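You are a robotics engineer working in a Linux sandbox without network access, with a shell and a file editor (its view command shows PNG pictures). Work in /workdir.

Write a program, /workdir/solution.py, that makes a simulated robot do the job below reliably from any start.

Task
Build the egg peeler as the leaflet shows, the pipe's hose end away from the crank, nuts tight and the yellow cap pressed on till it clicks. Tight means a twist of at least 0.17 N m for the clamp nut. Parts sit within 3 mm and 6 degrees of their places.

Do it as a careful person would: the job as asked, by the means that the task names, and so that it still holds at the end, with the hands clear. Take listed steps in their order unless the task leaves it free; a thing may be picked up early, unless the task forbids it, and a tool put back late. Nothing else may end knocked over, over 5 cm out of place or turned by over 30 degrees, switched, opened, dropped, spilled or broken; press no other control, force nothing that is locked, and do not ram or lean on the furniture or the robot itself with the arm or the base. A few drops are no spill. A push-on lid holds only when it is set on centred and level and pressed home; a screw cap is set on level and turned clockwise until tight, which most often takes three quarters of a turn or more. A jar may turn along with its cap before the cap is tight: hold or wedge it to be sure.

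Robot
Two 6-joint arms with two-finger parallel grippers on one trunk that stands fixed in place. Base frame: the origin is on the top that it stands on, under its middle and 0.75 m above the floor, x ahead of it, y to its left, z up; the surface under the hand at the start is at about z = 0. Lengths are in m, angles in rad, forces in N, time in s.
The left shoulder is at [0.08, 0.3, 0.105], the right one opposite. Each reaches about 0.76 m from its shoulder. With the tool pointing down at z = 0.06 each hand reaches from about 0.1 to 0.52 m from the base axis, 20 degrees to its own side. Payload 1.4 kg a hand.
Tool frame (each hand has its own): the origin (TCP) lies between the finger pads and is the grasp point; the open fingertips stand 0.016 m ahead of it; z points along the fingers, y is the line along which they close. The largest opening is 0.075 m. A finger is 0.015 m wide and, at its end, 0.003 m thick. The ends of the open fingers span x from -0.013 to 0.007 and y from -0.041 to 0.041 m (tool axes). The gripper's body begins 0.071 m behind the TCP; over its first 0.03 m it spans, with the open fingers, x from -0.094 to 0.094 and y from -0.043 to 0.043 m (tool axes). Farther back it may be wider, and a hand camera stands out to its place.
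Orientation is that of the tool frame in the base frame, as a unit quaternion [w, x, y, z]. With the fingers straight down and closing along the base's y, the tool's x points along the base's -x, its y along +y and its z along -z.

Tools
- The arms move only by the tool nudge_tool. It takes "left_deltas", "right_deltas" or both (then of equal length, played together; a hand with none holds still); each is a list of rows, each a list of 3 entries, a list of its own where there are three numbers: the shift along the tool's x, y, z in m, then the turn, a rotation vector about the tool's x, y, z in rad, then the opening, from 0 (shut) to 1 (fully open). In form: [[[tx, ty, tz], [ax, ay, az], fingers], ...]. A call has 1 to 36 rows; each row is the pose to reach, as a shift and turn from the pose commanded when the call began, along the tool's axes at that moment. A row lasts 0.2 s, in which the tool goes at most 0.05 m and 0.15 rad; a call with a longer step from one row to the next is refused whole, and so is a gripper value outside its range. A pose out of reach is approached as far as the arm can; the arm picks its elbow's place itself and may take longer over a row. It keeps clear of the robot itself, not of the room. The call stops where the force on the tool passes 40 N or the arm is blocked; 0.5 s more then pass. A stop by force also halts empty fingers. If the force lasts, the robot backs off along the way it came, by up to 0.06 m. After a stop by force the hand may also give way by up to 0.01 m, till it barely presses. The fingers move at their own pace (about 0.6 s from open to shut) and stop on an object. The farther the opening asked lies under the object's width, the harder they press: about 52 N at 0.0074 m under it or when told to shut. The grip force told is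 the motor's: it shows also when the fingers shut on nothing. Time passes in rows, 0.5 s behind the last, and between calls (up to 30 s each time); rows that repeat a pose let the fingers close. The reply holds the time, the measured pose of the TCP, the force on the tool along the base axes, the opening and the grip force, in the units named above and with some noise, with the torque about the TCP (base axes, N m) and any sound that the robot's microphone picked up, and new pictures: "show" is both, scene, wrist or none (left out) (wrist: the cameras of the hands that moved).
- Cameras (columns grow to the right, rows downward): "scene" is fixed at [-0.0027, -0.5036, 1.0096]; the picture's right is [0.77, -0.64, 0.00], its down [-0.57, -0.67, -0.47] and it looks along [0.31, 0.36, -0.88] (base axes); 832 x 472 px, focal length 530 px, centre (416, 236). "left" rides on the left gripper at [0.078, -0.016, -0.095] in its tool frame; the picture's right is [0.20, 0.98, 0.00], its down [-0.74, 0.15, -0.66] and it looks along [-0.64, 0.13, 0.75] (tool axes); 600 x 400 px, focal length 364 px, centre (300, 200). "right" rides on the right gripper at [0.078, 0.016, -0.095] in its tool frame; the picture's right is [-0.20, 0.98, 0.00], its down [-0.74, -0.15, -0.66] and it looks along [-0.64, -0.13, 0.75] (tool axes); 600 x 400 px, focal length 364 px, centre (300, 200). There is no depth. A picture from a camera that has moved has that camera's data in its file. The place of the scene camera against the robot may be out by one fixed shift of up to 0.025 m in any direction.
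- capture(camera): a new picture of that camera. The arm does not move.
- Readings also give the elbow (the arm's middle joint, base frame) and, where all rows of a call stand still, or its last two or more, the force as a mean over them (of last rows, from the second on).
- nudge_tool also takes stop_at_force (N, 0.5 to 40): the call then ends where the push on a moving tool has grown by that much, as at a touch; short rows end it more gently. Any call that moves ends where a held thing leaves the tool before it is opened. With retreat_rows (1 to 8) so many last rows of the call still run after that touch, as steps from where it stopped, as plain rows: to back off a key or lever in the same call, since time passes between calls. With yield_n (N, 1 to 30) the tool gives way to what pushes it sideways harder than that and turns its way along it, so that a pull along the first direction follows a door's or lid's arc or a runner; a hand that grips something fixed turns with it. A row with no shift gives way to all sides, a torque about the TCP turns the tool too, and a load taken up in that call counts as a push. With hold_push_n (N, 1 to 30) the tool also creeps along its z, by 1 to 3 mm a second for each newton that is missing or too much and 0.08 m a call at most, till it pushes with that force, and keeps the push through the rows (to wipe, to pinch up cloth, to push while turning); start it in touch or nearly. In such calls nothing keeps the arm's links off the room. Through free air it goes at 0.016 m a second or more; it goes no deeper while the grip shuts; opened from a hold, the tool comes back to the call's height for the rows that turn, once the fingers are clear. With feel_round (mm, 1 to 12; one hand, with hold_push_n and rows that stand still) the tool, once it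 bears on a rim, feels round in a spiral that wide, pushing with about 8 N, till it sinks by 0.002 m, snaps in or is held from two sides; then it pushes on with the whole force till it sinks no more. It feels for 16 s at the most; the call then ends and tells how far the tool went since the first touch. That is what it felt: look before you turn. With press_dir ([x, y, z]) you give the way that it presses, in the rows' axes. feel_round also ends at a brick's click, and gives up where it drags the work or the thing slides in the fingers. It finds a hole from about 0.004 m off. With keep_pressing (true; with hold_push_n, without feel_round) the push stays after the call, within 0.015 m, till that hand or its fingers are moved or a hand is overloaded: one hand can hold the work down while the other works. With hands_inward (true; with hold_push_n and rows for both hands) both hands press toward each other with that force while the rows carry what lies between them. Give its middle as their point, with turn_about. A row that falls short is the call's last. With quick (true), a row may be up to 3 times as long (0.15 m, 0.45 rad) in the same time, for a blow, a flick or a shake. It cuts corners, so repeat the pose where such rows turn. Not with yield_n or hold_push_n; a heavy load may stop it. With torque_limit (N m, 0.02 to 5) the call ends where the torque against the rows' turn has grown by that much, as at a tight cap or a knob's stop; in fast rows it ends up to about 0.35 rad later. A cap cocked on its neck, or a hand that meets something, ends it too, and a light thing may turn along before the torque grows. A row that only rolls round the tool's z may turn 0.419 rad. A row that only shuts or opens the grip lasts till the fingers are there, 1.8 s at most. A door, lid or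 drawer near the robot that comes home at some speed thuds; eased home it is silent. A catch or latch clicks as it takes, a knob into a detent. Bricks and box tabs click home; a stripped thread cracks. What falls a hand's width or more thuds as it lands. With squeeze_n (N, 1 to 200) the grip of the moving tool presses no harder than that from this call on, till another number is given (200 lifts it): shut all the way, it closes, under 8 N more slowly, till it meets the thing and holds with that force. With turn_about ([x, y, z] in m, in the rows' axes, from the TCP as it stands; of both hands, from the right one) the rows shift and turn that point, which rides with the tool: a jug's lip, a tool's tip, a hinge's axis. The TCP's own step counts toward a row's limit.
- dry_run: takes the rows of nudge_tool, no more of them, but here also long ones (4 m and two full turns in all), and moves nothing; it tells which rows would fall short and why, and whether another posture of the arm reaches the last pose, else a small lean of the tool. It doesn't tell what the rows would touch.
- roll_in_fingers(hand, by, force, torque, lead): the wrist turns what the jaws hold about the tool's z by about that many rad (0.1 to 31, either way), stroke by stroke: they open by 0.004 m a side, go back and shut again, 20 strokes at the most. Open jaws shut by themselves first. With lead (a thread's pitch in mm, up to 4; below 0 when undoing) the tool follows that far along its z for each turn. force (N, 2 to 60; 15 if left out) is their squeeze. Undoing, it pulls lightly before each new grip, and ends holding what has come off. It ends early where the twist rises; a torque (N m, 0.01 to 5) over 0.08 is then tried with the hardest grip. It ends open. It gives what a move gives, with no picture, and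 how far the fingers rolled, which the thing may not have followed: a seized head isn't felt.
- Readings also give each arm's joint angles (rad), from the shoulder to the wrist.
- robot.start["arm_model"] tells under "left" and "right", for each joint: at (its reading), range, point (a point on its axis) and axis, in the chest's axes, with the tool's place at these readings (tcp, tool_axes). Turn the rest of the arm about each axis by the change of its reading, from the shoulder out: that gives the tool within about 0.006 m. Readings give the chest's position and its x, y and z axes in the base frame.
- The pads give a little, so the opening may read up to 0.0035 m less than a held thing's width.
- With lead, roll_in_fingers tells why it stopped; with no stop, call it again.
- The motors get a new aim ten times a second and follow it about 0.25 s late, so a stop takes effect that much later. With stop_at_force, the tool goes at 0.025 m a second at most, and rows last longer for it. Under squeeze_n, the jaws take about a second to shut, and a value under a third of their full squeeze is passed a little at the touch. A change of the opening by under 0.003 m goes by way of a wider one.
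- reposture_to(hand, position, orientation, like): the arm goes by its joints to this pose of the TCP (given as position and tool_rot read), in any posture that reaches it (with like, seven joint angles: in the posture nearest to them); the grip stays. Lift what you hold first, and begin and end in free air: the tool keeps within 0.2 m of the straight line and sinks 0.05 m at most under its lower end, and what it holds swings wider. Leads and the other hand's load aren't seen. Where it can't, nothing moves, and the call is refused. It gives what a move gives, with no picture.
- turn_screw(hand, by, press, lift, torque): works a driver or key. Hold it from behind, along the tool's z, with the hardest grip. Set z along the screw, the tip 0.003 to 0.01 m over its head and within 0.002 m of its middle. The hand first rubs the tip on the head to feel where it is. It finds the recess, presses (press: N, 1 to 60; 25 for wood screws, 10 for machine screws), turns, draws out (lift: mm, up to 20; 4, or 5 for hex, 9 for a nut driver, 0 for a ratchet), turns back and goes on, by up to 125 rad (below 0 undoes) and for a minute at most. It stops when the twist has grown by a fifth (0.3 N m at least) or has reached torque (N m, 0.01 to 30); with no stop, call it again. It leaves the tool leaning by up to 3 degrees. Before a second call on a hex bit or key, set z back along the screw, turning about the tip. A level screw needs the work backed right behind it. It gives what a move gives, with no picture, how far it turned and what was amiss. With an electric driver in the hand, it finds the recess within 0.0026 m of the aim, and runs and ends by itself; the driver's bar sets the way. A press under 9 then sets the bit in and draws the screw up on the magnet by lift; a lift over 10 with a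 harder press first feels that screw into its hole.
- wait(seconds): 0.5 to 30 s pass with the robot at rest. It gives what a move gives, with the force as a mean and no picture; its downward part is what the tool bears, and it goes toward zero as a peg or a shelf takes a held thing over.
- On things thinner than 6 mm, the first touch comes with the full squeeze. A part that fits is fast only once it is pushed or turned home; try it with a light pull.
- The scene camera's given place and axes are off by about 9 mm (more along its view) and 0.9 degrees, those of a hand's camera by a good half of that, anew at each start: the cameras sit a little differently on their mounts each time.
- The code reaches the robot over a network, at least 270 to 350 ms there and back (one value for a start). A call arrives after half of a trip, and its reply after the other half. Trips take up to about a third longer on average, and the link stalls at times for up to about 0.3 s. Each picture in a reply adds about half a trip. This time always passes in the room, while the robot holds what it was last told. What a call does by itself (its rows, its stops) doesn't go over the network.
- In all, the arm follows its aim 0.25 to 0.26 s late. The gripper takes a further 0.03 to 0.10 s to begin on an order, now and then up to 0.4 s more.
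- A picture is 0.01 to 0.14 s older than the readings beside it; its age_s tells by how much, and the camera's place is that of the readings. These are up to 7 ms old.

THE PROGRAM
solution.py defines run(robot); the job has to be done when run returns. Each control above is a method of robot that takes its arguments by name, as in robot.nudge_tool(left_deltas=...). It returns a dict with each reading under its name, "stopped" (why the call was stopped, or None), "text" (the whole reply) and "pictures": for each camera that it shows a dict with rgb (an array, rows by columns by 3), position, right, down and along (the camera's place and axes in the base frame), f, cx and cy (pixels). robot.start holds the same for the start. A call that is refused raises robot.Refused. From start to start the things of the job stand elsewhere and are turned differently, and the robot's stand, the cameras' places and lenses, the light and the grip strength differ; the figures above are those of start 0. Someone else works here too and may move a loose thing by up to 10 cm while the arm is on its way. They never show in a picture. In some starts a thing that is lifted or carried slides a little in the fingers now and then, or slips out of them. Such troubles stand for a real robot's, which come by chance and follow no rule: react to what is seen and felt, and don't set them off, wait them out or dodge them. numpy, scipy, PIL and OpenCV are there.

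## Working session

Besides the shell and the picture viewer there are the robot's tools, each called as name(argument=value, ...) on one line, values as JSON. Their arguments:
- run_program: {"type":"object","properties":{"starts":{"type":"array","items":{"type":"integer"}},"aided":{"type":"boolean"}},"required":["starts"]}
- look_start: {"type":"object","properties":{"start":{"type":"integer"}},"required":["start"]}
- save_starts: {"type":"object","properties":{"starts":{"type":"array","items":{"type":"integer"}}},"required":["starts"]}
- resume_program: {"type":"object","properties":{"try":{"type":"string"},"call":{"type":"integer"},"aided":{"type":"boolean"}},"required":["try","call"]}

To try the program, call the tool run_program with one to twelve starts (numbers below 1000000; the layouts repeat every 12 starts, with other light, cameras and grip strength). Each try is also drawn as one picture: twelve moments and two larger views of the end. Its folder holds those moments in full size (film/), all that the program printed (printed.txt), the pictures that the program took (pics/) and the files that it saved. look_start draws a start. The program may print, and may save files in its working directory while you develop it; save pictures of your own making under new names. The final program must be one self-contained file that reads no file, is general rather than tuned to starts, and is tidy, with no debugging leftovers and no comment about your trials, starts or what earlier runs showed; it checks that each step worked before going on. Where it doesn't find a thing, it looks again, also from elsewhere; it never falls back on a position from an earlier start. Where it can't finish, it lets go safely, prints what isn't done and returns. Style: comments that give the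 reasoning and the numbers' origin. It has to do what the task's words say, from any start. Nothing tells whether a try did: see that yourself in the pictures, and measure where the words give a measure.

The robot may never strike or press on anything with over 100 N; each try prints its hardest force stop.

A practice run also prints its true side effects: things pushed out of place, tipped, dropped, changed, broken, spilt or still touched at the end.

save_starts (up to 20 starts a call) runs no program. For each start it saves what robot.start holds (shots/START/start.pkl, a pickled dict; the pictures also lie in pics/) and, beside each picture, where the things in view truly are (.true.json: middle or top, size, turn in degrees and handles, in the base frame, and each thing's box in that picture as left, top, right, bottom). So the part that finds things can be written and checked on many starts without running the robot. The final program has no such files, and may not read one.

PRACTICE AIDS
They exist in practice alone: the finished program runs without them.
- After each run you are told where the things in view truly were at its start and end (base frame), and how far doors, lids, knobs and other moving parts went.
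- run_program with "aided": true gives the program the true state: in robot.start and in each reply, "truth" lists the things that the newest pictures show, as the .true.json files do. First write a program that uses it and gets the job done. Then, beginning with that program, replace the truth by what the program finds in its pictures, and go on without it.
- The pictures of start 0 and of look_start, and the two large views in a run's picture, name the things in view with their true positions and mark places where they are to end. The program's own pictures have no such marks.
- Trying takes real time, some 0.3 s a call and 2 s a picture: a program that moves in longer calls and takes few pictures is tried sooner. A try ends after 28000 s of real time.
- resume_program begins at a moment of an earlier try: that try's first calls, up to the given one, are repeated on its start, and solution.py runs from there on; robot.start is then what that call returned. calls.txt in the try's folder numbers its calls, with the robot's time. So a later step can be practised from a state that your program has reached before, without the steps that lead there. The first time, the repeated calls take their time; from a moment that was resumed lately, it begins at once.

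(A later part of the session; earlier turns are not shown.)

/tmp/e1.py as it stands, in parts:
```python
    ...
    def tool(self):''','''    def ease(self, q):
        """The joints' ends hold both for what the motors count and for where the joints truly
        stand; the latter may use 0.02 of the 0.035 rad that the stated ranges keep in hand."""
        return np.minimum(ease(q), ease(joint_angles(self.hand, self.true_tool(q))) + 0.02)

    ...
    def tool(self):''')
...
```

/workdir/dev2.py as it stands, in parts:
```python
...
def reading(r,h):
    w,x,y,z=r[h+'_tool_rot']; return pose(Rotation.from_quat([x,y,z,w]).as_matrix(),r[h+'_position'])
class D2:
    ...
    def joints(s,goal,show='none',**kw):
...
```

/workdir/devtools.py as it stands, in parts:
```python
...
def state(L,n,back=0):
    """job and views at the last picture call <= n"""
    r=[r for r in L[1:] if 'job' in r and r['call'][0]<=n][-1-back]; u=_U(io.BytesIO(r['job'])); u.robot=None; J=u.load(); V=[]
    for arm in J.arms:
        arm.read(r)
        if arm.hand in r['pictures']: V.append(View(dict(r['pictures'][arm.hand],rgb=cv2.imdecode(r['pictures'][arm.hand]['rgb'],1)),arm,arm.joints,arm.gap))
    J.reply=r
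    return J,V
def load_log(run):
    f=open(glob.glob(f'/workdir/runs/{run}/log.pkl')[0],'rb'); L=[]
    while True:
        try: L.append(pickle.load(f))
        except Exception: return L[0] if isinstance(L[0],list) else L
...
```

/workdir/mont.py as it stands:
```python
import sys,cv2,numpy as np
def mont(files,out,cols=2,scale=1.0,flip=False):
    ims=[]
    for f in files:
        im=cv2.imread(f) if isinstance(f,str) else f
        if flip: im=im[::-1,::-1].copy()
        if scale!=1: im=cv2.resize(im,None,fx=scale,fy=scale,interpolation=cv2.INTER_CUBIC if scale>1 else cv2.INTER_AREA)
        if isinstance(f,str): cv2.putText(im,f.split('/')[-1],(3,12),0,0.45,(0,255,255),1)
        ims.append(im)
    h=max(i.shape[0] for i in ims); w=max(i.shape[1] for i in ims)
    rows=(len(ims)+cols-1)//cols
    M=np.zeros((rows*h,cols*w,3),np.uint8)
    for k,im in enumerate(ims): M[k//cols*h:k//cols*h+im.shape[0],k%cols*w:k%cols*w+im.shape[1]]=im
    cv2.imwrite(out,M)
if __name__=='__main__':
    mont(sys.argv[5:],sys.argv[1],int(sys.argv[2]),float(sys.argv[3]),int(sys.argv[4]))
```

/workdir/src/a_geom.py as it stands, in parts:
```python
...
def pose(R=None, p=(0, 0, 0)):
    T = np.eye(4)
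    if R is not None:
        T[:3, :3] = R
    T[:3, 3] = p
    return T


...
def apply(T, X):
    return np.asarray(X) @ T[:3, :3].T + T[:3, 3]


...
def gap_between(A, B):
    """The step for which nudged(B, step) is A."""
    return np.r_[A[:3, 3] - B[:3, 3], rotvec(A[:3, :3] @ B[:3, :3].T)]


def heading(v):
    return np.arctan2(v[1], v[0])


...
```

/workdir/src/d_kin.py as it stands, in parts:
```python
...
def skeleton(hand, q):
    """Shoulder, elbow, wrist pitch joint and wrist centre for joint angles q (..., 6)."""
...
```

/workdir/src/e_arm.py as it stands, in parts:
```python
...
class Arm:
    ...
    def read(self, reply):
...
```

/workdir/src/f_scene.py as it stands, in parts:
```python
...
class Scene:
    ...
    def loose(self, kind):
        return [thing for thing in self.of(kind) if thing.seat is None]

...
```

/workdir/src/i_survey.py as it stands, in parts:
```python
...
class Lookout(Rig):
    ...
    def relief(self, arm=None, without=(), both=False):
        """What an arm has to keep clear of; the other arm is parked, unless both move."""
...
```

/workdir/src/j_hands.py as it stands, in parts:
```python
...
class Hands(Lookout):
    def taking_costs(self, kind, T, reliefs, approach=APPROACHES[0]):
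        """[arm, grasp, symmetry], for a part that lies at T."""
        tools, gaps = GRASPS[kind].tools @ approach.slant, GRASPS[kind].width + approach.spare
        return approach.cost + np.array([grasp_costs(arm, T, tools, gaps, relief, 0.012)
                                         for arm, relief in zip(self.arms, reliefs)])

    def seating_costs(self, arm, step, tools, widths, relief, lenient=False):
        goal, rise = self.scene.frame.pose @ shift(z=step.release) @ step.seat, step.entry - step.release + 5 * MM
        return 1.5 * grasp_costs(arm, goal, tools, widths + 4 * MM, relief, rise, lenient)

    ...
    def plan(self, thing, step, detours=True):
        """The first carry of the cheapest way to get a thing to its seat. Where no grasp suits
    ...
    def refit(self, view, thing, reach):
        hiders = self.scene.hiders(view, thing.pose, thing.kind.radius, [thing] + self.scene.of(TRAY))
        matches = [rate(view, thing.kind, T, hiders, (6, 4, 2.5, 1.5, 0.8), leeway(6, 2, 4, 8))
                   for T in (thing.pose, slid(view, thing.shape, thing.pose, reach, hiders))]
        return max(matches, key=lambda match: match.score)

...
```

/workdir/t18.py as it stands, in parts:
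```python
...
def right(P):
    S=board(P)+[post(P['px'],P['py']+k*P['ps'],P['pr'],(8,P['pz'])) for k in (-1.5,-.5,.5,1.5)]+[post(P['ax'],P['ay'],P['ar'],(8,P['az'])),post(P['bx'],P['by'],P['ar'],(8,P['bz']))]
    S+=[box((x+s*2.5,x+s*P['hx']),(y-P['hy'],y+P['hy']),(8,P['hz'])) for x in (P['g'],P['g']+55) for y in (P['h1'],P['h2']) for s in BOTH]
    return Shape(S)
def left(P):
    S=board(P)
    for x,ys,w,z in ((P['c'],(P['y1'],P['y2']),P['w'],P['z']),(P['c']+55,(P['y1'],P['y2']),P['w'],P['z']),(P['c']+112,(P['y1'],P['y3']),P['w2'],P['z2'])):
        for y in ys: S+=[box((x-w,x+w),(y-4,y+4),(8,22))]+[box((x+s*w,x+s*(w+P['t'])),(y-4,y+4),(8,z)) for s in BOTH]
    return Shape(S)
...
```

```bash
cd /workdir; cat > t49.py <<'E'
from devtools import *
np.set_printoptions(precision=2,suppress=True,linewidth=200)
L=load_log('026_start0'); J,V=state(L,111)
th=[t for t in J.scene.loose(BLOCK)][0]; step=[s for s in STAGES[1] if s not in J.done][0]
g=GRASPS[BLOCK]
for k in (0,1):
    if k: m=J.refit(V[0],th,0.015); print(m.score,m.share,gap_between(m.pose,th.pose)*U); th.pose=m.pose
    reliefs=[J.relief(a,[th]) for a in J.arms]
    onward=np.array([J.seating_costs(a,step,g.tools,g.width,r).min(1) for a,r in zip(J.arms,reliefs)])
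    take=J.taking_costs(BLOCK,th.pose,reliefs).min(2)
    for a in (0,1):
      for i in np.argsort(onward[a]+g.cost)[:7]: print(a,i,g.tools[i,0,:3,3]/MM,g.tools[i,0,:3,2],onward[a,i].round(2),take[a,i].round(2),g.cost[i].round(2))
    c=J.plan(th,step); print(c.cost,c.arm.hand,c.stop is not None and c.stop[:3,3]/MM)
E
python t49.py; python show.py -s 1 -c 2 026_start0:111 113
```

```text
0 904 [ 0.   -1.41  7.61] [ 0.    0.77 -0.64] 2.12 inf 0.4
0 598 [0.   1.41 7.61] [ 0.   -0.77 -0.64] 2.12 inf 0.4
0 562 [ 0.   -1.65  5.04] [ 0.   -0.77 -0.64] 3.17 inf 0.15
0 868 [0.   1.65 5.04] [ 0.    0.77 -0.64] 3.17 inf 0.15
0 634 [0.   3.71 9.54] [ 0.   -0.77 -0.64] 3.17 1.41 0.95
0 940 [ 0.   -3.71  9.54] [ 0.    0.77 -0.64] 3.17 1.41 0.95
0 1688 [ 0.   15.98  2.12] [0.   0.94 0.34] inf inf 3.65
1 868 [0.   1.65 5.04] [ 0.    0.77 -0.64] 3.18 inf 0.15
1 562 [ 0.   -1.65  5.04] [ 0.   -0.77 -0.64] 3.18 inf 0.15
1 598 [0.   1.41 7.61] [ 0.   -0.77 -0.64] 3.18 inf 0.4
1 904 [ 0.   -1.41  7.61] [ 0.    0.77 -0.64] 3.18 inf 0.4
1 634 [0.   3.71 9.54] [ 0.   -0.77 -0.64] 3.18 inf 0.95
1 940 [ 0.   -3.71  9.54] [ 0.    0.77 -0.64] 3.18 inf 0.95
1 1688 [ 0.   15.98  2.12] [0.   0.94 0.34] inf inf 3.65
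5.532201909510556 left False
0.7826836206610422 0.09577464788732394 [ 0.08  4.37  0.03 -0.63  0.   -0.48]
0 904 [ 0.   -1.41  7.61] [ 0.    0.77 -0.64] 2.12 inf 0.4
0 598 [0.   1.41 7.61] [ 0.   -0.77 -0.64] 2.12 inf 0.4
0 562 [ 0.   -1.65  5.04] [ 0.   -0.77 -0.64] 3.17 inf 0.15
0 868 [0.   1.65 5.04] [ 0.    0.77 -0.64] 3.17 inf 0.15
0 634 [0.   3.71 9.54] [ 0.   -0.77 -0.64] 3.17 inf 0.95
0 940 [ 0.   -3.71  9.54] [ 0.    0.77 -0.64] 3.17 inf 0.95
0 1688 [ 0.   15.98  2.12] [0.   0.94 0.34] inf inf 3.65
1 868 [0.   1.65 5.04] [ 0.    0.77 -0.64] 3.18 inf 0.15
1 562 [ 0.   -1.65  5.04] [ 0.   -0.77 -0.64] 3.18 inf 0.15
1 598 [0.   1.41 7.61] [ 0.   -0.77 -0.64] 3.18 inf 0.4
1 904 [ 0.   -1.41  7.61] [ 0.    0.77 -0.64] 3.18 inf 0.4
1 634 [0.   3.71 9.54] [ 0.   -0.77 -0.64] 3.18 inf 0.95
1 940 [ 0.   -3.71  9.54] [ 0.    0.77 -0.64] 3.18 inf 0.95
1 1688 [ 0.   15.98  2.12] [0.   0.94 0.34] inf inf 3.65
9.032459584093123 left [ 60. 600.  13.]
```

```bash
cd /workdir; cat > t51.py <<'E'
from devtools import *
np.set_printoptions(precision=0,suppress=True,linewidth=200)
L=load_log('026_start9'); J,_=state(L,50); left,right=J.arms
P=MM*np.array([(0,-38,0),(0,38,0),(-70,-38,-60),(-70,38,-60),(-44,0,-110),(80,-25,-90),(80,25,-90),(94,0,-85),(-94,0,-85)])
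for r in L[1:]:
    n=r['call'][0]
    if 150<=n<=262 and r['call'][1]=='nudge_tool' and 'left_deltas' in r['rows']:
        left.read(r); right.read(r); bad=any('reach' in k for k in r) or r['stopped']
        if left.reading[1,3]>-0.15 or left.reading[2,3]>0.14: continue
        sh,el,pi,wr=skeleton('right',right.joints); X=apply(left.reading,P)
        pts=np.array([BASE['right'],BASE['right']+[0,0,0.05],sh,0.7*sh+0.3*el,0.4*sh+0.6*el])
        D=np.linalg.norm(X[:,None]-pts,axis=2)/MM
        print(n,'BAD' if bad else '   ',left.reading[:3,3]/MM,'gap',int(left.gap*1000),D.min(1),D.argmin(1),left.joints[5]/DEG)
E
python t51.py
```

```text
153     [ 116. -199.  135.] gap 74 [128. 129. 103. 115. 152. 239. 239. 246.  99.] [3 3 4 4 4 3 3 3 4] 32.80172560050653
154     [ 113. -200.  132.] gap 74 [127. 127. 101. 113. 149. 237. 237. 244.  96.] [3 3 4 4 4 3 3 3 4] 32.82968457134495
155     [ 113. -200.  132.] gap 74 [127. 127. 101. 113. 149. 237. 236. 244.  95.] [3 3 4 4 4 3 3 3 4] 32.885842826542124
156     [ 113. -203.   89.] gap 74 [122. 123. 111. 111. 159. 235. 236. 238. 104.] [1 2 3 3 3 1 1 1 4] 31.47155948247769
157     [ 113. -203.   89.] gap 74 [122. 123. 111. 111. 159. 235. 236. 238. 104.] [1 2 3 3 3 1 1 1 4] 31.50401860342044
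158 BAD [ 113. -204.   79.] gap 31 [119. 121. 110. 109. 157. 234. 234. 237. 107.] [1 1 3 3 3 1 1 1 4] 32.00169580094788
159     [ 113. -204.   79.] gap 31 [119. 121. 110. 109. 157. 234. 234. 237. 107.] [1 1 3 3 3 1 1 1 4] 32.00169580094788
160     [ 113. -204.  100.] gap 31 [125. 122. 109. 110. 153. 238. 238. 240.  98.] [1 2 3 3 4 1 1 1 4] 32.05804161709677
161     [ 107. -203.  126.] gap 75 [ 82. 154. 105. 169. 134. 153. 190. 179. 146.] [3 2 3 3 4 4 3 3 4] -49.97230892069623
163     [ 107. -203.  125.] gap 75 [ 82. 155. 105. 170. 135. 153. 190. 178. 147.] [3 2 3 3 4 4 3 3 4] -50.30200300159642
164     [ 110. -203.   76.] gap 75 [ 82. 146. 106. 177. 142. 152. 190. 178. 152.] [1 1 3 3 3 3 3 3 3] -49.512350372136375
165     [ 110. -203.   76.] gap 75 [ 82. 146. 106. 177. 142. 151. 190. 178. 152.] [1 1 3 3 3 3 3 3 3] -49.418379295561365
166 BAD [ 107. -214.   81.] gap 23 [ 75. 135. 100. 170. 137. 144. 182. 170. 147.] [2 1 3 3 3 3 3 3 3] -50.1853541833615
167     [ 107. -214.   81.] gap 23 [ 75. 135. 100. 170. 137. 144. 182. 170. 147.] [2 1 3 3 3 3 3 3 3] -50.17445353827325
168     [ 107. -213.  110.] gap 23 [ 78. 143. 100. 166. 135. 141. 178. 166. 150.] [2 1 3 3 4 4 3 3 3] -50.08569430205768
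174     [ 106. -200.  125.] gap 74 [ 86. 154. 107. 176. 155. 178. 209. 198. 152.] [3 2 4 3 4 3 3 3 4] -44.810468546079974
175     [ 106. -200.  125.] gap 74 [ 86. 154. 107. 176. 154. 178. 209. 198. 152.] [3 2 4 3 4 3 3 3 4] -44.822768377013105
176     [ 113. -203.   78.] gap 74 [126. 114.  94.  95. 135. 237. 233. 240.  82.] [1 1 3 3 3 1 1 1 3] 42.17776162185472
177     [ 113. -203.   78.] gap 74 [126. 114.  93.  94. 135. 237. 233. 240.  82.] [1 1 3 3 3 1 1 1 3] 42.26663481563644
178     [ 112. -205.   65.] gap 37 [122. 109.  95.  98. 135. 232. 227. 235.  81.] [1 1 3 3 3 1 1 1 3] 42.64101027164697
179     [ 114. -206.   63.] gap 37 [121. 110.  96. 101. 137. 232. 228. 235.  82.] [1 1 3 3 3 1 1 1 3] 42.43879373169541
180 BAD [ 114. -206.   62.] gap 37 [121. 110.  96. 101. 137. 232. 228. 235.  82.] [1 1 3 3 3 1 1 1 3] 42.412380723367086
181 BAD [ 114. -206.   62.] gap 37 [121. 110.  96. 101. 137. 232. 228. 235.  82.] [1 1 3 3 3 1 1 1 3] 42.42531677134365
182     [ 114. -206.   62.] gap 37 [121. 110.  96. 101. 137. 232. 228. 235.  82.] [1 1 3 3 3 1 1 1 3] 42.42531677134365
183     [ 115. -205.   91.] gap 37 [129. 117.  94.  96. 140. 236. 234. 241.  90.] [1 1 3 3 3 3 2 1 3] 42.43695465694861
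184     [ 110. -202.  123.] gap 74 [ 85. 151. 126. 186. 171. 148. 193. 176. 178.] [3 1 3 3 4 4 4 4 3] -48.25735581287084
186     [ 110. -202.  119.] gap 74 [ 87. 151. 126. 187. 171. 150. 195. 178. 177.] [3 1 3 3 4 4 4 4 3] -48.19941847660584
187     [ 112. -203.   76.] gap 74 [ 89. 143. 128. 189. 168. 158. 199. 183. 178.] [1 1 3 2 3 3 3 3 3] -48.44965061894511
188     [ 112. -203.   76.] gap 74 [ 89. 143. 128. 188. 168. 158. 199. 183. 177.] [1 1 3 2 3 3 3 3 3] -48.451368902374476
189 BAD [ 112. -203.   71.] gap 28 [ 87. 143. 129. 188. 168. 158. 199. 184. 178.] [1 1 3 2 3 3 3 3 3] -48.600486605401194
190     [ 112. -203.   71.] gap 28 [ 87. 143. 129. 188. 168. 158. 199. 184. 178.] [1 1 3 2 3 3 3 3 3] -48.600486605401194
191     [ 112. -203.   97.] gap 28 [ 89. 146. 125. 190. 168. 154. 194. 179. 176.] [2 1 3 3 3 4 3 3 3] -48.49267965123579
199     [ 112. -200.  128.] gap 75 [126. 132. 114. 121. 162. 239. 242. 242. 109.] [3 3 4 4 4 1 3 1 4] 25.020457583079914
200     [ 112. -200.  128.] gap 75 [126. 132. 114. 122. 162. 239. 242. 243. 110.] [3 3 4 4 4 1 3 1 4] 25.0195010367313
201     [ 112. -200.  128.] gap 75 [126. 132. 114. 121. 162. 239. 242. 243. 109.] [3 3 4 4 4 1 3 1 4] 25.02274189797929
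202     [ 112. -202.   89.] gap 74 [115. 129. 120. 123. 171. 230. 235. 234. 117.] [1 2 3 3 3 1 1 1 4] 24.627442275092427
203     [ 110. -202.   89.] gap 75 [115. 128. 120. 121. 170. 229. 235. 234. 116.] [1 2 3 3 3 1 1 1 4] 24.742350088729896
204 BAD [ 110. -203.   85.] gap 38 [113. 128. 121. 122. 171. 228. 234. 233. 118.] [1 2 3 3 3 1 1 1 4] 24.286560784428143
213     [ 109. -202.  120.] gap 75 [ 88. 157. 101. 169. 132. 154. 190. 178. 146.] [3 2 3 3 4 4 3 3 4] -49.67809188752698
214     [ 109. -202.  120.] gap 75 [ 88. 157. 101. 168. 132. 154. 190. 178. 146.] [3 2 3 3 4 4 3 3 4] -49.66964591674109
221     [ 139. -199.  130.] gap 75 [142. 133. 122. 136. 178. 253. 254. 261. 127.] [3 2 4 3 4 3 3 3 4] 51.610769197781664
222     [ 116. -206.  123.] gap 75 [132. 109. 107. 109. 156. 236. 230. 240. 103.] [3 2 4 3 4 3 2 2 4] 52.59533033285799
223     [ 116. -206.  123.] gap 75 [132. 109. 107. 108. 156. 236. 230. 240. 103.] [3 2 4 3 4 3 2 2 4] 52.6278040844875
224     [ 110. -205.   72.] gap 75 [ 80. 143. 120. 181. 156. 136. 180. 163. 171.] [1 1 2 2 3 3 3 3 2] -46.809723613531894
225     [ 110. -205.   72.] gap 75 [ 80. 143. 120. 181. 156. 136. 179. 163. 171.] [1 1 2 2 3 3 3 3 2] -46.87977567050124
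226 BAD [ 109. -211.   74.] gap 22 [ 77. 137. 117. 176. 152. 132. 176. 159. 168.] [1 1 2 2 3 3 3 3 2] -47.06048542975566
227     [ 109. -211.   74.] gap 22 [ 77. 137. 117. 176. 152. 132. 176. 160. 168.] [1 1 2 2 3 3 3 3 2] -46.93780702745809
228     [ 109. -212.  104.] gap 22 [ 79. 140. 116. 179. 155. 131. 178. 160. 166.] [2 1 3 3 3 4 3 4 3] -46.59538663160096
229     [ 113. -204.  124.] gap 75 [133. 108. 105. 106. 154. 236. 229. 240. 100.] [3 2 4 3 4 3 2 2 4] 53.533223100284246
231     [ 114. -206.  125.] gap 75 [132. 108. 104. 106. 153. 235. 229. 239. 100.] [3 2 4 3 4 3 2 2 4] 53.153299679092825
232     [ 115. -205.   74.] gap 75 [118. 119.  97.  97. 138. 234. 234. 239.  85.] [1 1 3 3 3 1 1 1 3] 35.05533981196547
233     [ 116. -205.   74.] gap 75 [118. 120.  97.  97. 138. 234. 234. 239.  85.] [1 1 3 3 3 1 1 1 3] 34.983365217128984
234 BAD [ 116. -206.   75.] gap 31 [118. 120.  96.  97. 139. 234. 234. 239.  86.] [1 1 3 3 3 1 1 1 3] 34.93813610871577
235     [ 116. -206.   75.] gap 31 [118. 120.  96.  97. 139. 234. 234. 239.  86.] [1 1 3 3 3 1 1 1 3] 34.93813610871577
236     [ 116. -206.  108.] gap 31 [128. 120.  96.  97. 133. 232. 232. 241.  79.] [1 2 3 3 4 3 3 3 4] 34.95376331999824
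237     [ 113. -206.  140.] gap 75 [127. 110. 103. 113. 154. 232. 227. 237. 104.] [3 2 4 3 4 3 3 3 4] 52.45779118987231
239     [ 116. -207.  138.] gap 75 [127. 110. 104. 114. 156. 233. 229. 238. 105.] [3 2 4 3 4 3 3 3 4] 52.77654393300119
240     [ 119. -207.   91.] gap 75 [135. 111. 112. 111. 160. 237. 229. 236. 113.] [1 1 3 3 3 1 1 1 3] 53.162017020075766
241     [ 119. -207.   91.] gap 75 [135. 111. 112. 111. 160. 238. 229. 236. 113.] [1 1 3 3 3 1 1 1 3] 53.21217592867344
242     [ 118. -208.   82.] gap 43 [131. 107. 111. 110. 158. 234. 226. 233. 109.] [1 1 3 3 3 1 1 1 3] 54.50213404741404
243     [ 116. -208.   59.] gap 43 [125. 103. 112. 110. 157. 231. 223. 232. 104.] [1 1 3 2 3 1 1 1 3] 54.2565900863004
244     [ 116. -208.   59.] gap 43 [125. 103. 112. 110. 157. 231. 223. 232. 104.] [1 1 3 2 3 1 1 1 3] 54.46493646939607
245     [ 117. -208.   60.] gap 43 [126. 103. 112. 111. 157. 231. 224. 232. 105.] [1 1 3 2 3 1 1 1 3] 54.38055552699414
246     [ 119. -214.   77.] gap 23 [124. 103. 109. 110. 157. 229. 221. 228. 108.] [1 1 3 3 3 1 1 1 3] 54.47979414006025
247     [ 120. -212.  107.] gap 23 [136. 106. 114. 110. 161. 237. 227. 234. 111.] [2 2 3 3 3 1 2 1 4] 55.081318243758446
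```

```bash
cd /workdir; awk '$1>=688' runs/026_start2/notes.txt | grep -v "load\|frame" | cut -c1-170 | head -40; python show.py -s 1.1 -c 3 026_start2:690 755 757 829 770 245 && echo ok
```

```text
688 1431 STAGE 9 done rss 648
692 1449  see spray pipe left 0.81 0.68 [3.2 -3.2 -2.2 0.4 0.1 -0.5]
692 1449 TROUBLE no hand can take the spray pipe
706 1501  see spray pipe left 0.81 0.66 [1.3 0.2 -2.5 -0.1 -0.0 -0.6]
706 1501 TROUBLE no hand can take the spray pipe
722 1570  see spray pipe left 0.81 0.66 [2.7 1.8 -2.4 -0.0 -0.0 -0.0]
722 1570 TROUBLE no hand can take the spray pipe
733 1619  see spray pipe left 0.81 0.68 [3.2 -2.5 -2.7 -1.0 -0.2 -1.1]
733 1619 TROUBLE no hand can take the spray pipe
739 1642 TROUBLE no hand can take the spray pipe
756 1718  see spray pipe left 0.81 0.65 [2.7 -2.1 -1.9 0.0 0.0 -0.6]
756 1718 PICK spray pipe left 5.01 [568.6 460.7 6.6] [16.1 0.0 11.2] [0.7 2.1 -9.8] False
758 1721  see spray pipe left 0.81 0.74 [1.5 -0.9 -1.5 -0.8 -0.2 -0.2]
762 1728    settle [10.5 0.5 -5.4 -0.2 -2.1 -0.2] [1.9 9.0 8.8 11.8 -2.3 15.2] [-5.2 -1.3 2.4] [-0.3 0.8 0.1] 
762 1728 TROUBLE the hand does not get where it should
764 1731 TROUBLE no hand can take the spray pipe
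785 1819  see spray pipe left 0.83 0.64 [2.2 -2.0 -1.4 0.1 0.0 -0.0]
785 1819 TROUBLE no hand can take the spray pipe
804 1900 TROUBLE no hand can take the spray pipe
828 2008  see spray pipe left 0.79 0.71 [4.0 -1.8 -2.5 -1.9 -0.3 -1.5]
828 2008 PICK spray pipe left 7.29 [573.2 462.1 7.1] [-11.9 0.0 11.2] [1.3 2.1 -9.7] False
830 2012  see spray pipe left 0.79 0.68 [0.4 0.5 -2.5 -0.8 -0.1 -0.0]
834 2018    settle [10.2 0.3 -0.7 -0.1 -2.2 -0.2] [1.5 8.5 9.9 10.8 -2.2 15.3] [-1.7 -0.9 1.5] [-0.3 0.9 -0.2] 
834 2018 TROUBLE the hand does not get where it should
836 2022 TROUBLE no hand can take the spray pipe
859 2126  see spray pipe left 0.79 0.60 [1.4 -0.3 -0.9 0.5 0.0 0.1]
859 2126 TROUBLE no hand can take the spray pipe
Traceback (most recent call last):
  File "/workdir/devtools.py", line 104, in drive
                                      ~~~~~~~^^^^^^^
  File "/tmp/all_1000.py", line 2416, in build
    raise trouble or Trouble(f"the {steps[0].kind.name} can't be brought to its seat")
  File "/tmp/all_1000.py", line 2410, in build
    self.advance([step for step in steps if step not in self.done])
    ~~~~~~~~~~~~^^^^^^^^^^^^^^^^^^^^^^^^^^^^^^^^^^^^^^^^^^^^^^^^^^^
  File "/tmp/all_1000.py", line 2352, in advance
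    carry = self.pick(thing, step)
  File "/tmp/all_1000.py", line 1987, in pick
    carry = self.approach(thing, step)
ok
```

View /workdir/v/a.png

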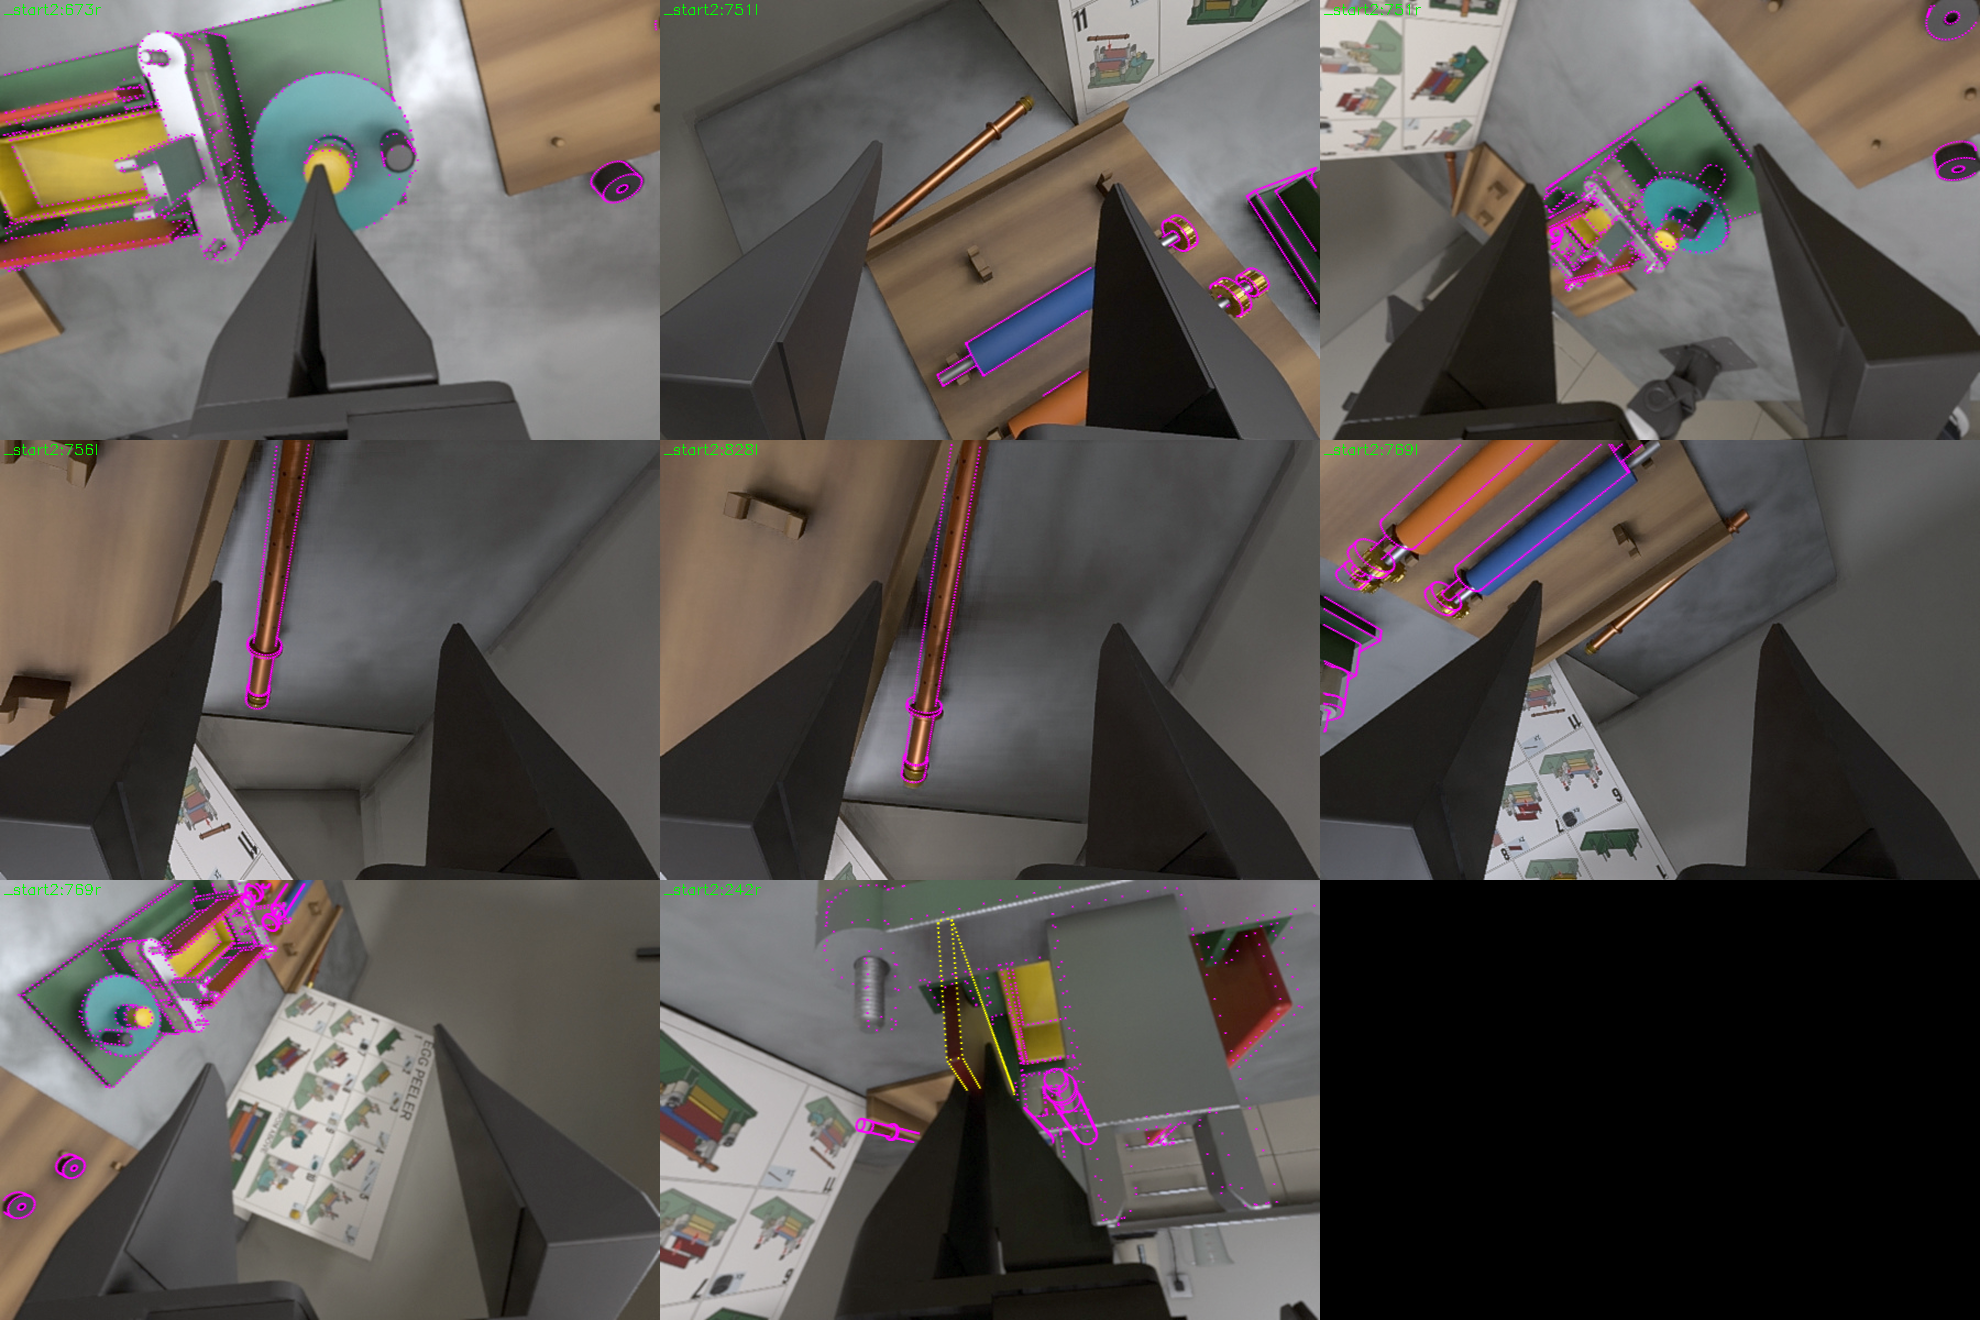

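```bash
cd /workdir; cat > t52.py <<'E'
from devtools import *
np.set_printoptions(precision=1,suppress=True,linewidth=200)
L=load_log('026_start2'); J,V=state(L,758)
for t in J.scene.things:
    if t.kind in (TRAY,LEAFLET,PIPE): print(t.kind.name,t.place/MM,round(heading(t.pose[:,0])/DEG,1),t.belief)
seen={}
for r in L:
    for t in r.get('truth',[]):
        if any(k in t['name'] for k in ('tray','leaflet','pipe','idle','board','stand')):
            key=(t['name'],tuple(np.round(t['centre'],3)),t['yaw'])
            if key not in seen: seen[key]=1; print(r.get('call',[0])[0],t['name'],t['centre'],t['size'],t['yaw'])
arm=J.arms[0]
for r in L[1:]:
    if 757<=r['call'][0]<=764 and r['call'][1]=='nudge_tool':
        arm.read(r); print(r['call'][0],arm.tool[:3,3]/MM,arm.gap/MM,arm.force,arm.torque*10)
E
python t52.py; sed -n 60,224p src/f_scene.py
```

```text
tray [ 380.2 -221.5    0. ] -0.3 0.7137189766095278
tray [381.6 409.9   0. ] -0.1 0.6577497603692091
leaflet [ 551.3 -139.7    0. ] -0.8 0.4125672649469606
spray pipe [568.6 460.7   6.6] 102.8 0.6182011317554746
0 idle roller [0.424, 0.418, 0.026] [0.205, 0.024, 0.024] -90.0
0 spray pipe [0.569, 0.449, 0.009] [0.218, 0.019, 0.019] 103.0
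759 idle roller [0.435, 0.42, 0.026] [0.205, 0.024, 0.024] -91.0
759 spray pipe [0.572, 0.45, 0.009] [0.218, 0.019, 0.019] 99.0
831 idle roller [0.446, 0.423, 0.026] [0.205, 0.024, 0.024] -93.0
831 spray pipe [0.579, 0.45, 0.009] [0.218, 0.019, 0.019] 94.0
757 [564.3 477.3  46.8] 74.89999999999999 [ 1.7 -0.2  0.7] [ 0.1  0.2 -0.1]
758 [564.3 477.2  46.7] 74.89999999999999 [-0.1  0.4  0.2] [-0.1  0.4 -0.1]
759 [555.2 476.5  41.5] 21.1 [-3.1 -1.6  2.9] [-0.4  0.6  0.1]
760 [555.8 475.2  40.9] 21.1 [-3.6 -1.   3.2] [-0.9  1.   0. ]
761 [555.8 475.5  41. ] 21.1 [-3.7 -1.2  2.8] [-0.5  1.4 -0.1]
762 [555.9 474.9  40.9] 21.1 [-5.2 -1.3  2.4] [-0.3  0.8  0.1]
763 [554.5 474.8  41.2] 20.6 [-1.5  0.8 -0.3] [ 0.   0.  -0.1]
764 [555.9 475.4  66.6] 20.6 [ 0.1 -1.  -0.2] [-0.4  0.   0. ]
        window = self.height[low[0]:high[0], low[1]:high[1]]
        np.maximum(window, np.where(top >= bottom, top, 0), out=window)

    def under(self, X, widen=0):
        """The greatest height within `widen` mm of each point."""
        if widen not in self._widened:
            self._widened[widen] = cv2.dilate(self.height, np.ones((2 * widen + 1,) * 2, np.uint8))
        i, j = (np.clip((X[..., k] - self.LOW[k]) / MM + 0.5, 0, self.SIZE[k] - 1).astype(np.int32)
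                for k in (0, 1))
        return self._widened[widen][i, j]

    def clearance(self, X, widen=0):
        return (X[..., 2] - self.under(X, widen)).min(-1)


class Scene:
    """All that has been found, and the means to find the rest in pictures."""

    def __init__(self):
        self.things = []
        self.mirages = []  # things once believed in, that a closer look did not bear out

    def of(self, kind):
        return [thing for thing in self.things if thing.kind is kind]

    @property
    def frame(self):
        return self.of(FRAME)[0]

    def missing(self, kinds):
        return [kind for kind in kinds if len(self.of(kind)) < kind.count]

    @property
    def fitted(self):
        return [thing for thing in self.things if thing.seat is not None]

    def loose(self, kind):
        return [thing for thing in self.of(kind) if thing.seat is None]

    def assembly(self):
        return Group([(FRAME.shape, np.eye(4))] + [(thing.shape, thing.seat) for thing in self.fitted])

    def move_frame(self, T):
        self.frame.pose = T
        for thing in self.fitted:
            thing.pose = T @ thing.seat

    def bodies(self, without=()):
        return (ROBOT_PARTS + [(WALL, leaflet.pose) for leaflet in self.of(LEAFLET)]
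                + [(thing.shape, thing.pose) for thing in self.things if thing not in without and not thing.held])

    def hiders(self, view, T, radius, without=()):
        """The bodies that may stand between the camera and something at T."""
        sight = T[:3, 3] - view.eye
        kept = []
        for shape, where in self.bodies(without):
            to = apply(where, shape.corners.mean(0)) - view.eye
            off = to - sight * np.clip(to @ sight / (sight @ sight), 0, 1)
            if np.linalg.norm(off) < radius + shape.radius and shape is not WALL:
                kept.append((shape, where))
        return kept

    def ground(self, xy):
        """The height of the table, or of the tray or the frame's plate that lies there."""
        for kind, top in ((TRAY, 8 * MM), (FRAME, PLATE_TOP * MM)):
            for thing in self.of(kind):
                if kind.shape.depth(apply(inv(thing.pose), [[*xy, thing.place[2] + top - MM]]))[0] > 0:
                    return top
        return 0.0

    def at_rest(self, kind, T):
        """How a part comes to rest that is let go on the ground at T, flat or leaning a little."""
        rest = kind.rest_like(T)
        up = rest[2, :3] if kind.spin is None or abs(rest[2, :3] @ kind.spin) > 0.9 else T[2, :3]
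        up = up * np.sign(up @ T[2, :3])
        return pose(swing(T[:3, :3] @ up, EZ) @ T[:3, :3], (*T[:2, 3], self.ground(T[:2, 3]) + rest[2, 3]))

    def first_fit(self, view, kind, T):
        """Bring a rough find down to its ground and fit it; parts also lean on edges and pegs."""
        if kind in PARTS:
            sight = T[:3, 3] - view.eye
            T = shift(*sight * self.ground(T[:2, 3]) / sight[2]) @ T
            hiders = self.hiders(view, T, kind.radius, self.of(TRAY))
            return rate(view, kind, T, hiders, (3, 2, 1.3, 0.8), leeway(8, 3, 12, 10))
        return rate(view, kind, T, ROBOT_PARTS, (8, 5, 3, 1.5, 0.8), leeway(25, 1, 0.3, 8))

    def weigh(self, kind, T, views):
        """A thing at about T as all views together show it, with how well they bear it out."""
        total, information, pull = 0, leeway(20, 5, 15, 15), np.zeros(6)
        weight = 0.35 if kind.radius < 0.03 else 0.1  # a small shape fits by chance more easily
        body = apply(T, kind.shape.body)
        worths = [view.shows(body).mean() ** 2 * min(1, (0.4 / np.linalg.norm(T[:3, 3] - view.eye)) ** 3)
                  for view in views]
        for k in np.argsort(worths)[::-1][:min(5, np.count_nonzero(worths))]:
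            view = views[k]
            hiders = self.hiders(view, T, kind.radius, self.of(TRAY)) if kind in PARTS else ROBOT_PARTS
            match = rate(view, kind, T, hiders, (4, 2.2, 1.2, 0.8), leeway(4, 3, 5, 4))
            worth = match.share ** 2 * min(1, (0.4 / np.linalg.norm(T[:3, 3] - view.eye)) ** 3)
            total, weight = total + worth * match.score, weight + worth
            if match.score > 0.4:
                known = np.linalg.inv(np.linalg.inv(match.certainty + leeway(40, 40, 60, 60))
                                      + np.linalg.inv(leeway(1.5, 1.5, 0.5, 0.5)))
                information, pull = information + known, pull + known @ gap_between(match.pose, T)
        T = nudged(T, np.linalg.solve(information, pull))
        return Thing(kind, T if kind in PARTS else laid_flat(T), total / weight)

    def candidates(self, kind, rest, views, overheads):
        rough = sorted(((score, T, overhead.view) for overhead in overheads
                        for score, T in overhead.search(kind, rest) if score > 0.28), key=lambda entry: -entry[0])
        tried, found = [], []
        for _, T, view in rough[:10 + 8 * kind.count]:
            if any(kind.apart(T, other) < 9 * MM for other in tried):
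                continue
            match = self.first_fit(view, kind, T)
            if match.score > 0.33 and self.has_room(Thing(kind, match.pose)):
                found.append(self.weigh(kind, match.pose, views))
                tried += [T, found[-1].pose] * bool(match.score > 0.6)
        return found

    def cradled(self, kind, views):
        places = [tray.pose @ shift(*np.array(place) * MM) @ turn(EZ, side * np.pi / 2)
                  for tray in self.of(TRAY) for place in CRADLED.get(kind, ()) for side in BOTH]
        return [self.weigh(kind, T, views) for T in places]

    def admit(self, found, least):
        for thing in sorted(found, key=lambda thing: -thing.belief):
            doubt = 0.13 * sum(other.kind is thing.kind and thing.overlaps(other) for other in self.mirages)
            if thing.belief > least + doubt and self.missing([thing.kind]) and self.has_room(thing):
                if thing.kind is TRAY:
                    thing.shape = FITTED_TRAYS["left" if thing.place[1] > 0 else "right"]
                self.things.append(thing)

    def find(self, kinds, views, overheads, least):
        """Add what is missing of these kinds and is borne out at least that well. Large things
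        come first, so that none of their features is taken for a small thing, and the usual way
        of lying before the others."""
        doubtful = []
        for kind in sorted(self.missing(kinds), key=lambda kind: -kind.radius):
            found = self.cradled(kind, views)
            self.admit(found, max(least, CERTAIN))
            for rest in range(len(kind.rests)):
                if self.missing([kind]):
                    found += self.candidates(kind, rest, views, overheads)
                    self.admit(found, max(least, CERTAIN))
            doubtful += found
        self.admit(doubtful, least)

    def has_room(self, thing):
        if thing.kind in PARTS and any(np.mean(TRAY_RIM.depth(apply(inv(tray.pose) @ thing.pose, thing.shape.body))
                                               > -2 * MM) > 0.45 for tray in self.of(TRAY)):
            return False
        solid = [other for other in self.things if other.kind is not TRAY or thing.kind is TRAY]
        return not any(thing.overlaps(other) for other in solid if not other.held)


def rate(view, kind, T, hiders, blurs, prior):
    """Fit a model and mark it down for as much of it as has the wrong colour."""
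    match = fit(view, kind.shape, T, prior, blurs, hiders)
    body = apply(match.pose, kind.shape.body)
    body = body[view.shows(body, hiders)]
    colour = view.colour_at(body, kind.colour).mean() if len(body) > 2 else 0.5
    return match._replace(score=match.score * (0.4 + 0.6 * ramp(colour, 0, 0.6)))


CERTAIN = 0.56
```

```bash
cd /workdir; ls runs | tail -32 | tr '\n' ' '; grep -h SURVEYED runs/02[2-6]*/notes.txt | python -c "
import sys,re
for l in sys.stdin: print(re.findall(r\"\('(tray|leaflet)', (-?\d+), (-?\d+), (?:np.float64\()?([\d.]+)\",l))"; sed -n 60,349p src/c_vision.py | grep -n "class Overhead" ; sed -n '/^class Overhead/,$p' src/c_vision.py
```

```text
009_start7 009_start8 009_start9 010_start10 010_start4 010_start5 011_start1 012_start0 012_start1 012_start4 012_start6 013_start1 014_start1 015_start1 016_start1 017_start1 018_start1 019_start1 020_start1 021_start1 022_start1 023_start1 024_start1 024_start2 024_start6 024_start8 025_start1 025_start2 026_start0 026_start2 026_start7 026_start9 [('tray', '380', '-319', '0.73'), ('tray', '365', '312', '0.69'), ('leaflet', '552', '1', '0.64')]
[('tray', '380', '-222', '0.69'), ('tray', '382', '409', '0.69'), ('leaflet', '552', '-64', '0.42')]
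[('tray', '382', '217', '0.76'), ('leaflet', '556', '-86', '0.77')]
[('tray', '364', '-163', '0.72'), ('tray', '362', '469', '0.67'), ('leaflet', '554', '157', '0.66')]
[('tray', '380', '-318', '0.73'), ('tray', '365', '312', '0.69'), ('leaflet', '553', '1', '0.66')]
[('tray', '380', '-221', '0.69'), ('tray', '382', '409', '0.68'), ('leaflet', '553', '-64', '0.41')]
[('tray', '381', '-270', '0.65'), ('tray', '362', '335', '0.64'), ('leaflet', '555', '-119', '0.49')]
[('tray', '380', '-221', '0.71'), ('tray', '381', '409', '0.66'), ('leaflet', '551', '-139', '0.41')]
[('leaflet', '553', '102', '0.68'), ('tray', '379', '409', '0.71'), ('tray', '379', '-220', '0.62')]
[('tray', '330', '-220', '0.78'), ('tray', '329', '409', '0.57'), ('leaflet', '504', '115', '0.77')]
190:class Overhead:
class Overhead:
    """A picture redrawn as from straight above. There a thing keeps its size and, within one
    tile, its look wherever it lies, so a template can be slid over it cheaply."""

    def __init__(self, view, hiders=()):
        self.view = view
        self.low = np.maximum(view.eye[:2] - 0.52, AREA_LOW)
        high = np.minimum(view.eye[:2] + 0.52, AREA_HIGH)
        xs, ys = (self.low[k] + MM * np.arange((high[k] - self.low[k]) // (4 * MM) * 4) for k in (0, 1))
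        X = np.stack([*np.meshgrid(xs, ys), np.full((len(ys), len(xs)), SEARCH_HEIGHT)], -1)
        uv = np.float32(view.pixels(X))
        image = cv2.remap(view.image, uv[..., 0], uv[..., 1], cv2.INTER_LINEAR,
                          borderMode=cv2.BORDER_REPLICATE)
        coarse = X[::4, ::4]
        clear = view.shows(coarse.reshape(-1, 3), hiders).reshape(coarse.shape[:2])
        self.clear = cv2.erode(np.uint8(clear), np.ones((3, 3), np.uint8)).repeat(2, 0).repeat(2, 1) > 0
        self.image = image[::2, ::2].copy()
        self.edges = edge_maps(*gradients(image), 3)[:, ::2, ::2].copy()
        self.found = {}

    def layers(self, colour, step):
        """Eight edge maps and one of the colour, in cells of `step` times 2 mm. What is out of
        sight counts a little, as it speaks neither for nor against."""
        maps = np.concatenate([self.edges, likeness(self.image, colour)[None]])
        if step > 1:
            maps = np.array([cv2.dilate(m, np.ones((2 * step - 1,) * 2, np.uint8)) for m in maps])
        maps = np.where(self.clear, maps, 0.28)[:, ::step, ::step]
        return np.uint8(255 * maps)

    def search(self, kind, rest):
        """Rough poses of things of this kind that lie in its rest of that number, as (score, pose)."""
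        if (kind, rest) not in self.found:
            found = self._search(kind, kind.rests[rest])
            self.found[kind, rest] = sorted(found, key=lambda entry: -entry[0])[:3 + 3 * kind.count]
        return self.found[kind, rest]

    def _search(self, kind, rest):
        step = 2 if kind.radius > 0.14 else 1
        cell = 2 * MM * step
        layers = self.layers(kind.colour, step)
        margin = int(1.6 * kind.radius / cell) + 2 * TILE
        windows = sliding_window_view(np.pad(layers, ((0, 0), (margin, margin), (margin, margin)),
                                             constant_values=70), (TILE, TILE), axis=(1, 2))
        # Only tiles are tried around which there is some of the thing's colour next to edges.
        hint = np.float32((layers[8] > 128) & (layers[:8].max(0) > 150))
        hint = cv2.boxFilter(hint, -1, (TILE + int(0.7 * kind.radius / cell),) * 2, normalize=False)
        found = []
        for row, column in itertools.product(*(range(0, n - TILE // 2, TILE) for n in hint.shape)):
            middle = np.r_[self.low + cell * (np.array([column, row]) + TILE // 2), 0]
            if hint[row + TILE // 2, column + TILE // 2] < 0.8 * kind.radius / cell:
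                continue
            poses = shift(*middle) @ headings_of(kind, rest, cell)
            scores = np.array([self._slide(kind, T, windows, cell, margin) for T in poses])
            for _ in range(min(kind.count, 3)):
                k, v, u = np.unravel_index(scores.argmax(), scores.shape)
                place = shift(cell * (u - TILE // 2), cell * (v - TILE // 2))
                found.append((scores[k, v, u], place @ poses[k]))
                scores[:, max(v - 7, 0):v + 8, max(u - 7, 0):u + 8] = 0
        return found

    def _slide(self, kind, T, windows, cell, margin):
        eye = self.view.eye
        edges = facing_edges(kind, apply(inv(T), eye))
        X = apply(T, np.vstack([edges[:, :3], edges[:, :3] + MM * edges[:, 3:], kind.shape.body]))
        xy = eye[:2] + (X[:, :2] - eye[:2]) * (SEARCH_HEIGHT - eye[2]) / (X[:, 2:] - eye[2])
        n = len(edges)
        along = xy[n:2 * n] - xy[:n]
        cells = np.round((xy - self.low) / cell).astype(int) + margin - TILE // 2
        cells = np.clip(cells, 0, np.array(windows.shape[2:0:-1]) - 1)
        outline = windows[direction_bin(along[:, ::-1] * [-1, 1]), cells[:n, 1], cells[:n, 0]]
        colour = windows[8, cells[2 * n:, 1], cells[2 * n:, 0]]
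        return (outline.sum(0, np.uint16) / (255 * n)
                * (0.4 + 0.6 * colour.sum(0, np.uint16) / (255 * len(colour))))


def headings_of(kind, rest, cell):
    """A way of lying, turned in steps that move the thing's ends by under two cells."""
    if kind.spin is not None and abs(rest[2, :3] @ kind.spin) > 0.99:
        return rest[None]
    if kind.facing:
        return turns(2, np.arange(-30, 31, 3) * DEG) @ rest
    span = np.pi if any(rest[2, :3] @ twin[:3, :3] @ rest[2, :3] > 0.99 for twin in kind.twins[1:]) \
        else 2 * np.pi
    n = int(np.ceil(span * kind.radius / (2.6 * cell)))
    return turns(2, np.arange(n) * span / n) @ rest


FACING_EDGES = {}


def facing_edges(kind, eye):
    """Up to 80 edge points seen from about that direction; kept, as many directions recur."""
    direction = np.round(unit(eye) * 5)
    key = (kind.name, *direction)
    if key not in FACING_EDGES:
        eye = 0.4 * unit(direction)
        edges = kind.shape.outline(eye)
        edges = thinned(edges, 500)
        edges = edges[~kind.shape.hides(edges[:, :3], eye) & (np.abs(edges[:, 3:] @ unit(eye)) < 0.85)]
        FACING_EDGES[key] = thinned(edges, 80)
    return FACING_EDGES[key]
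```

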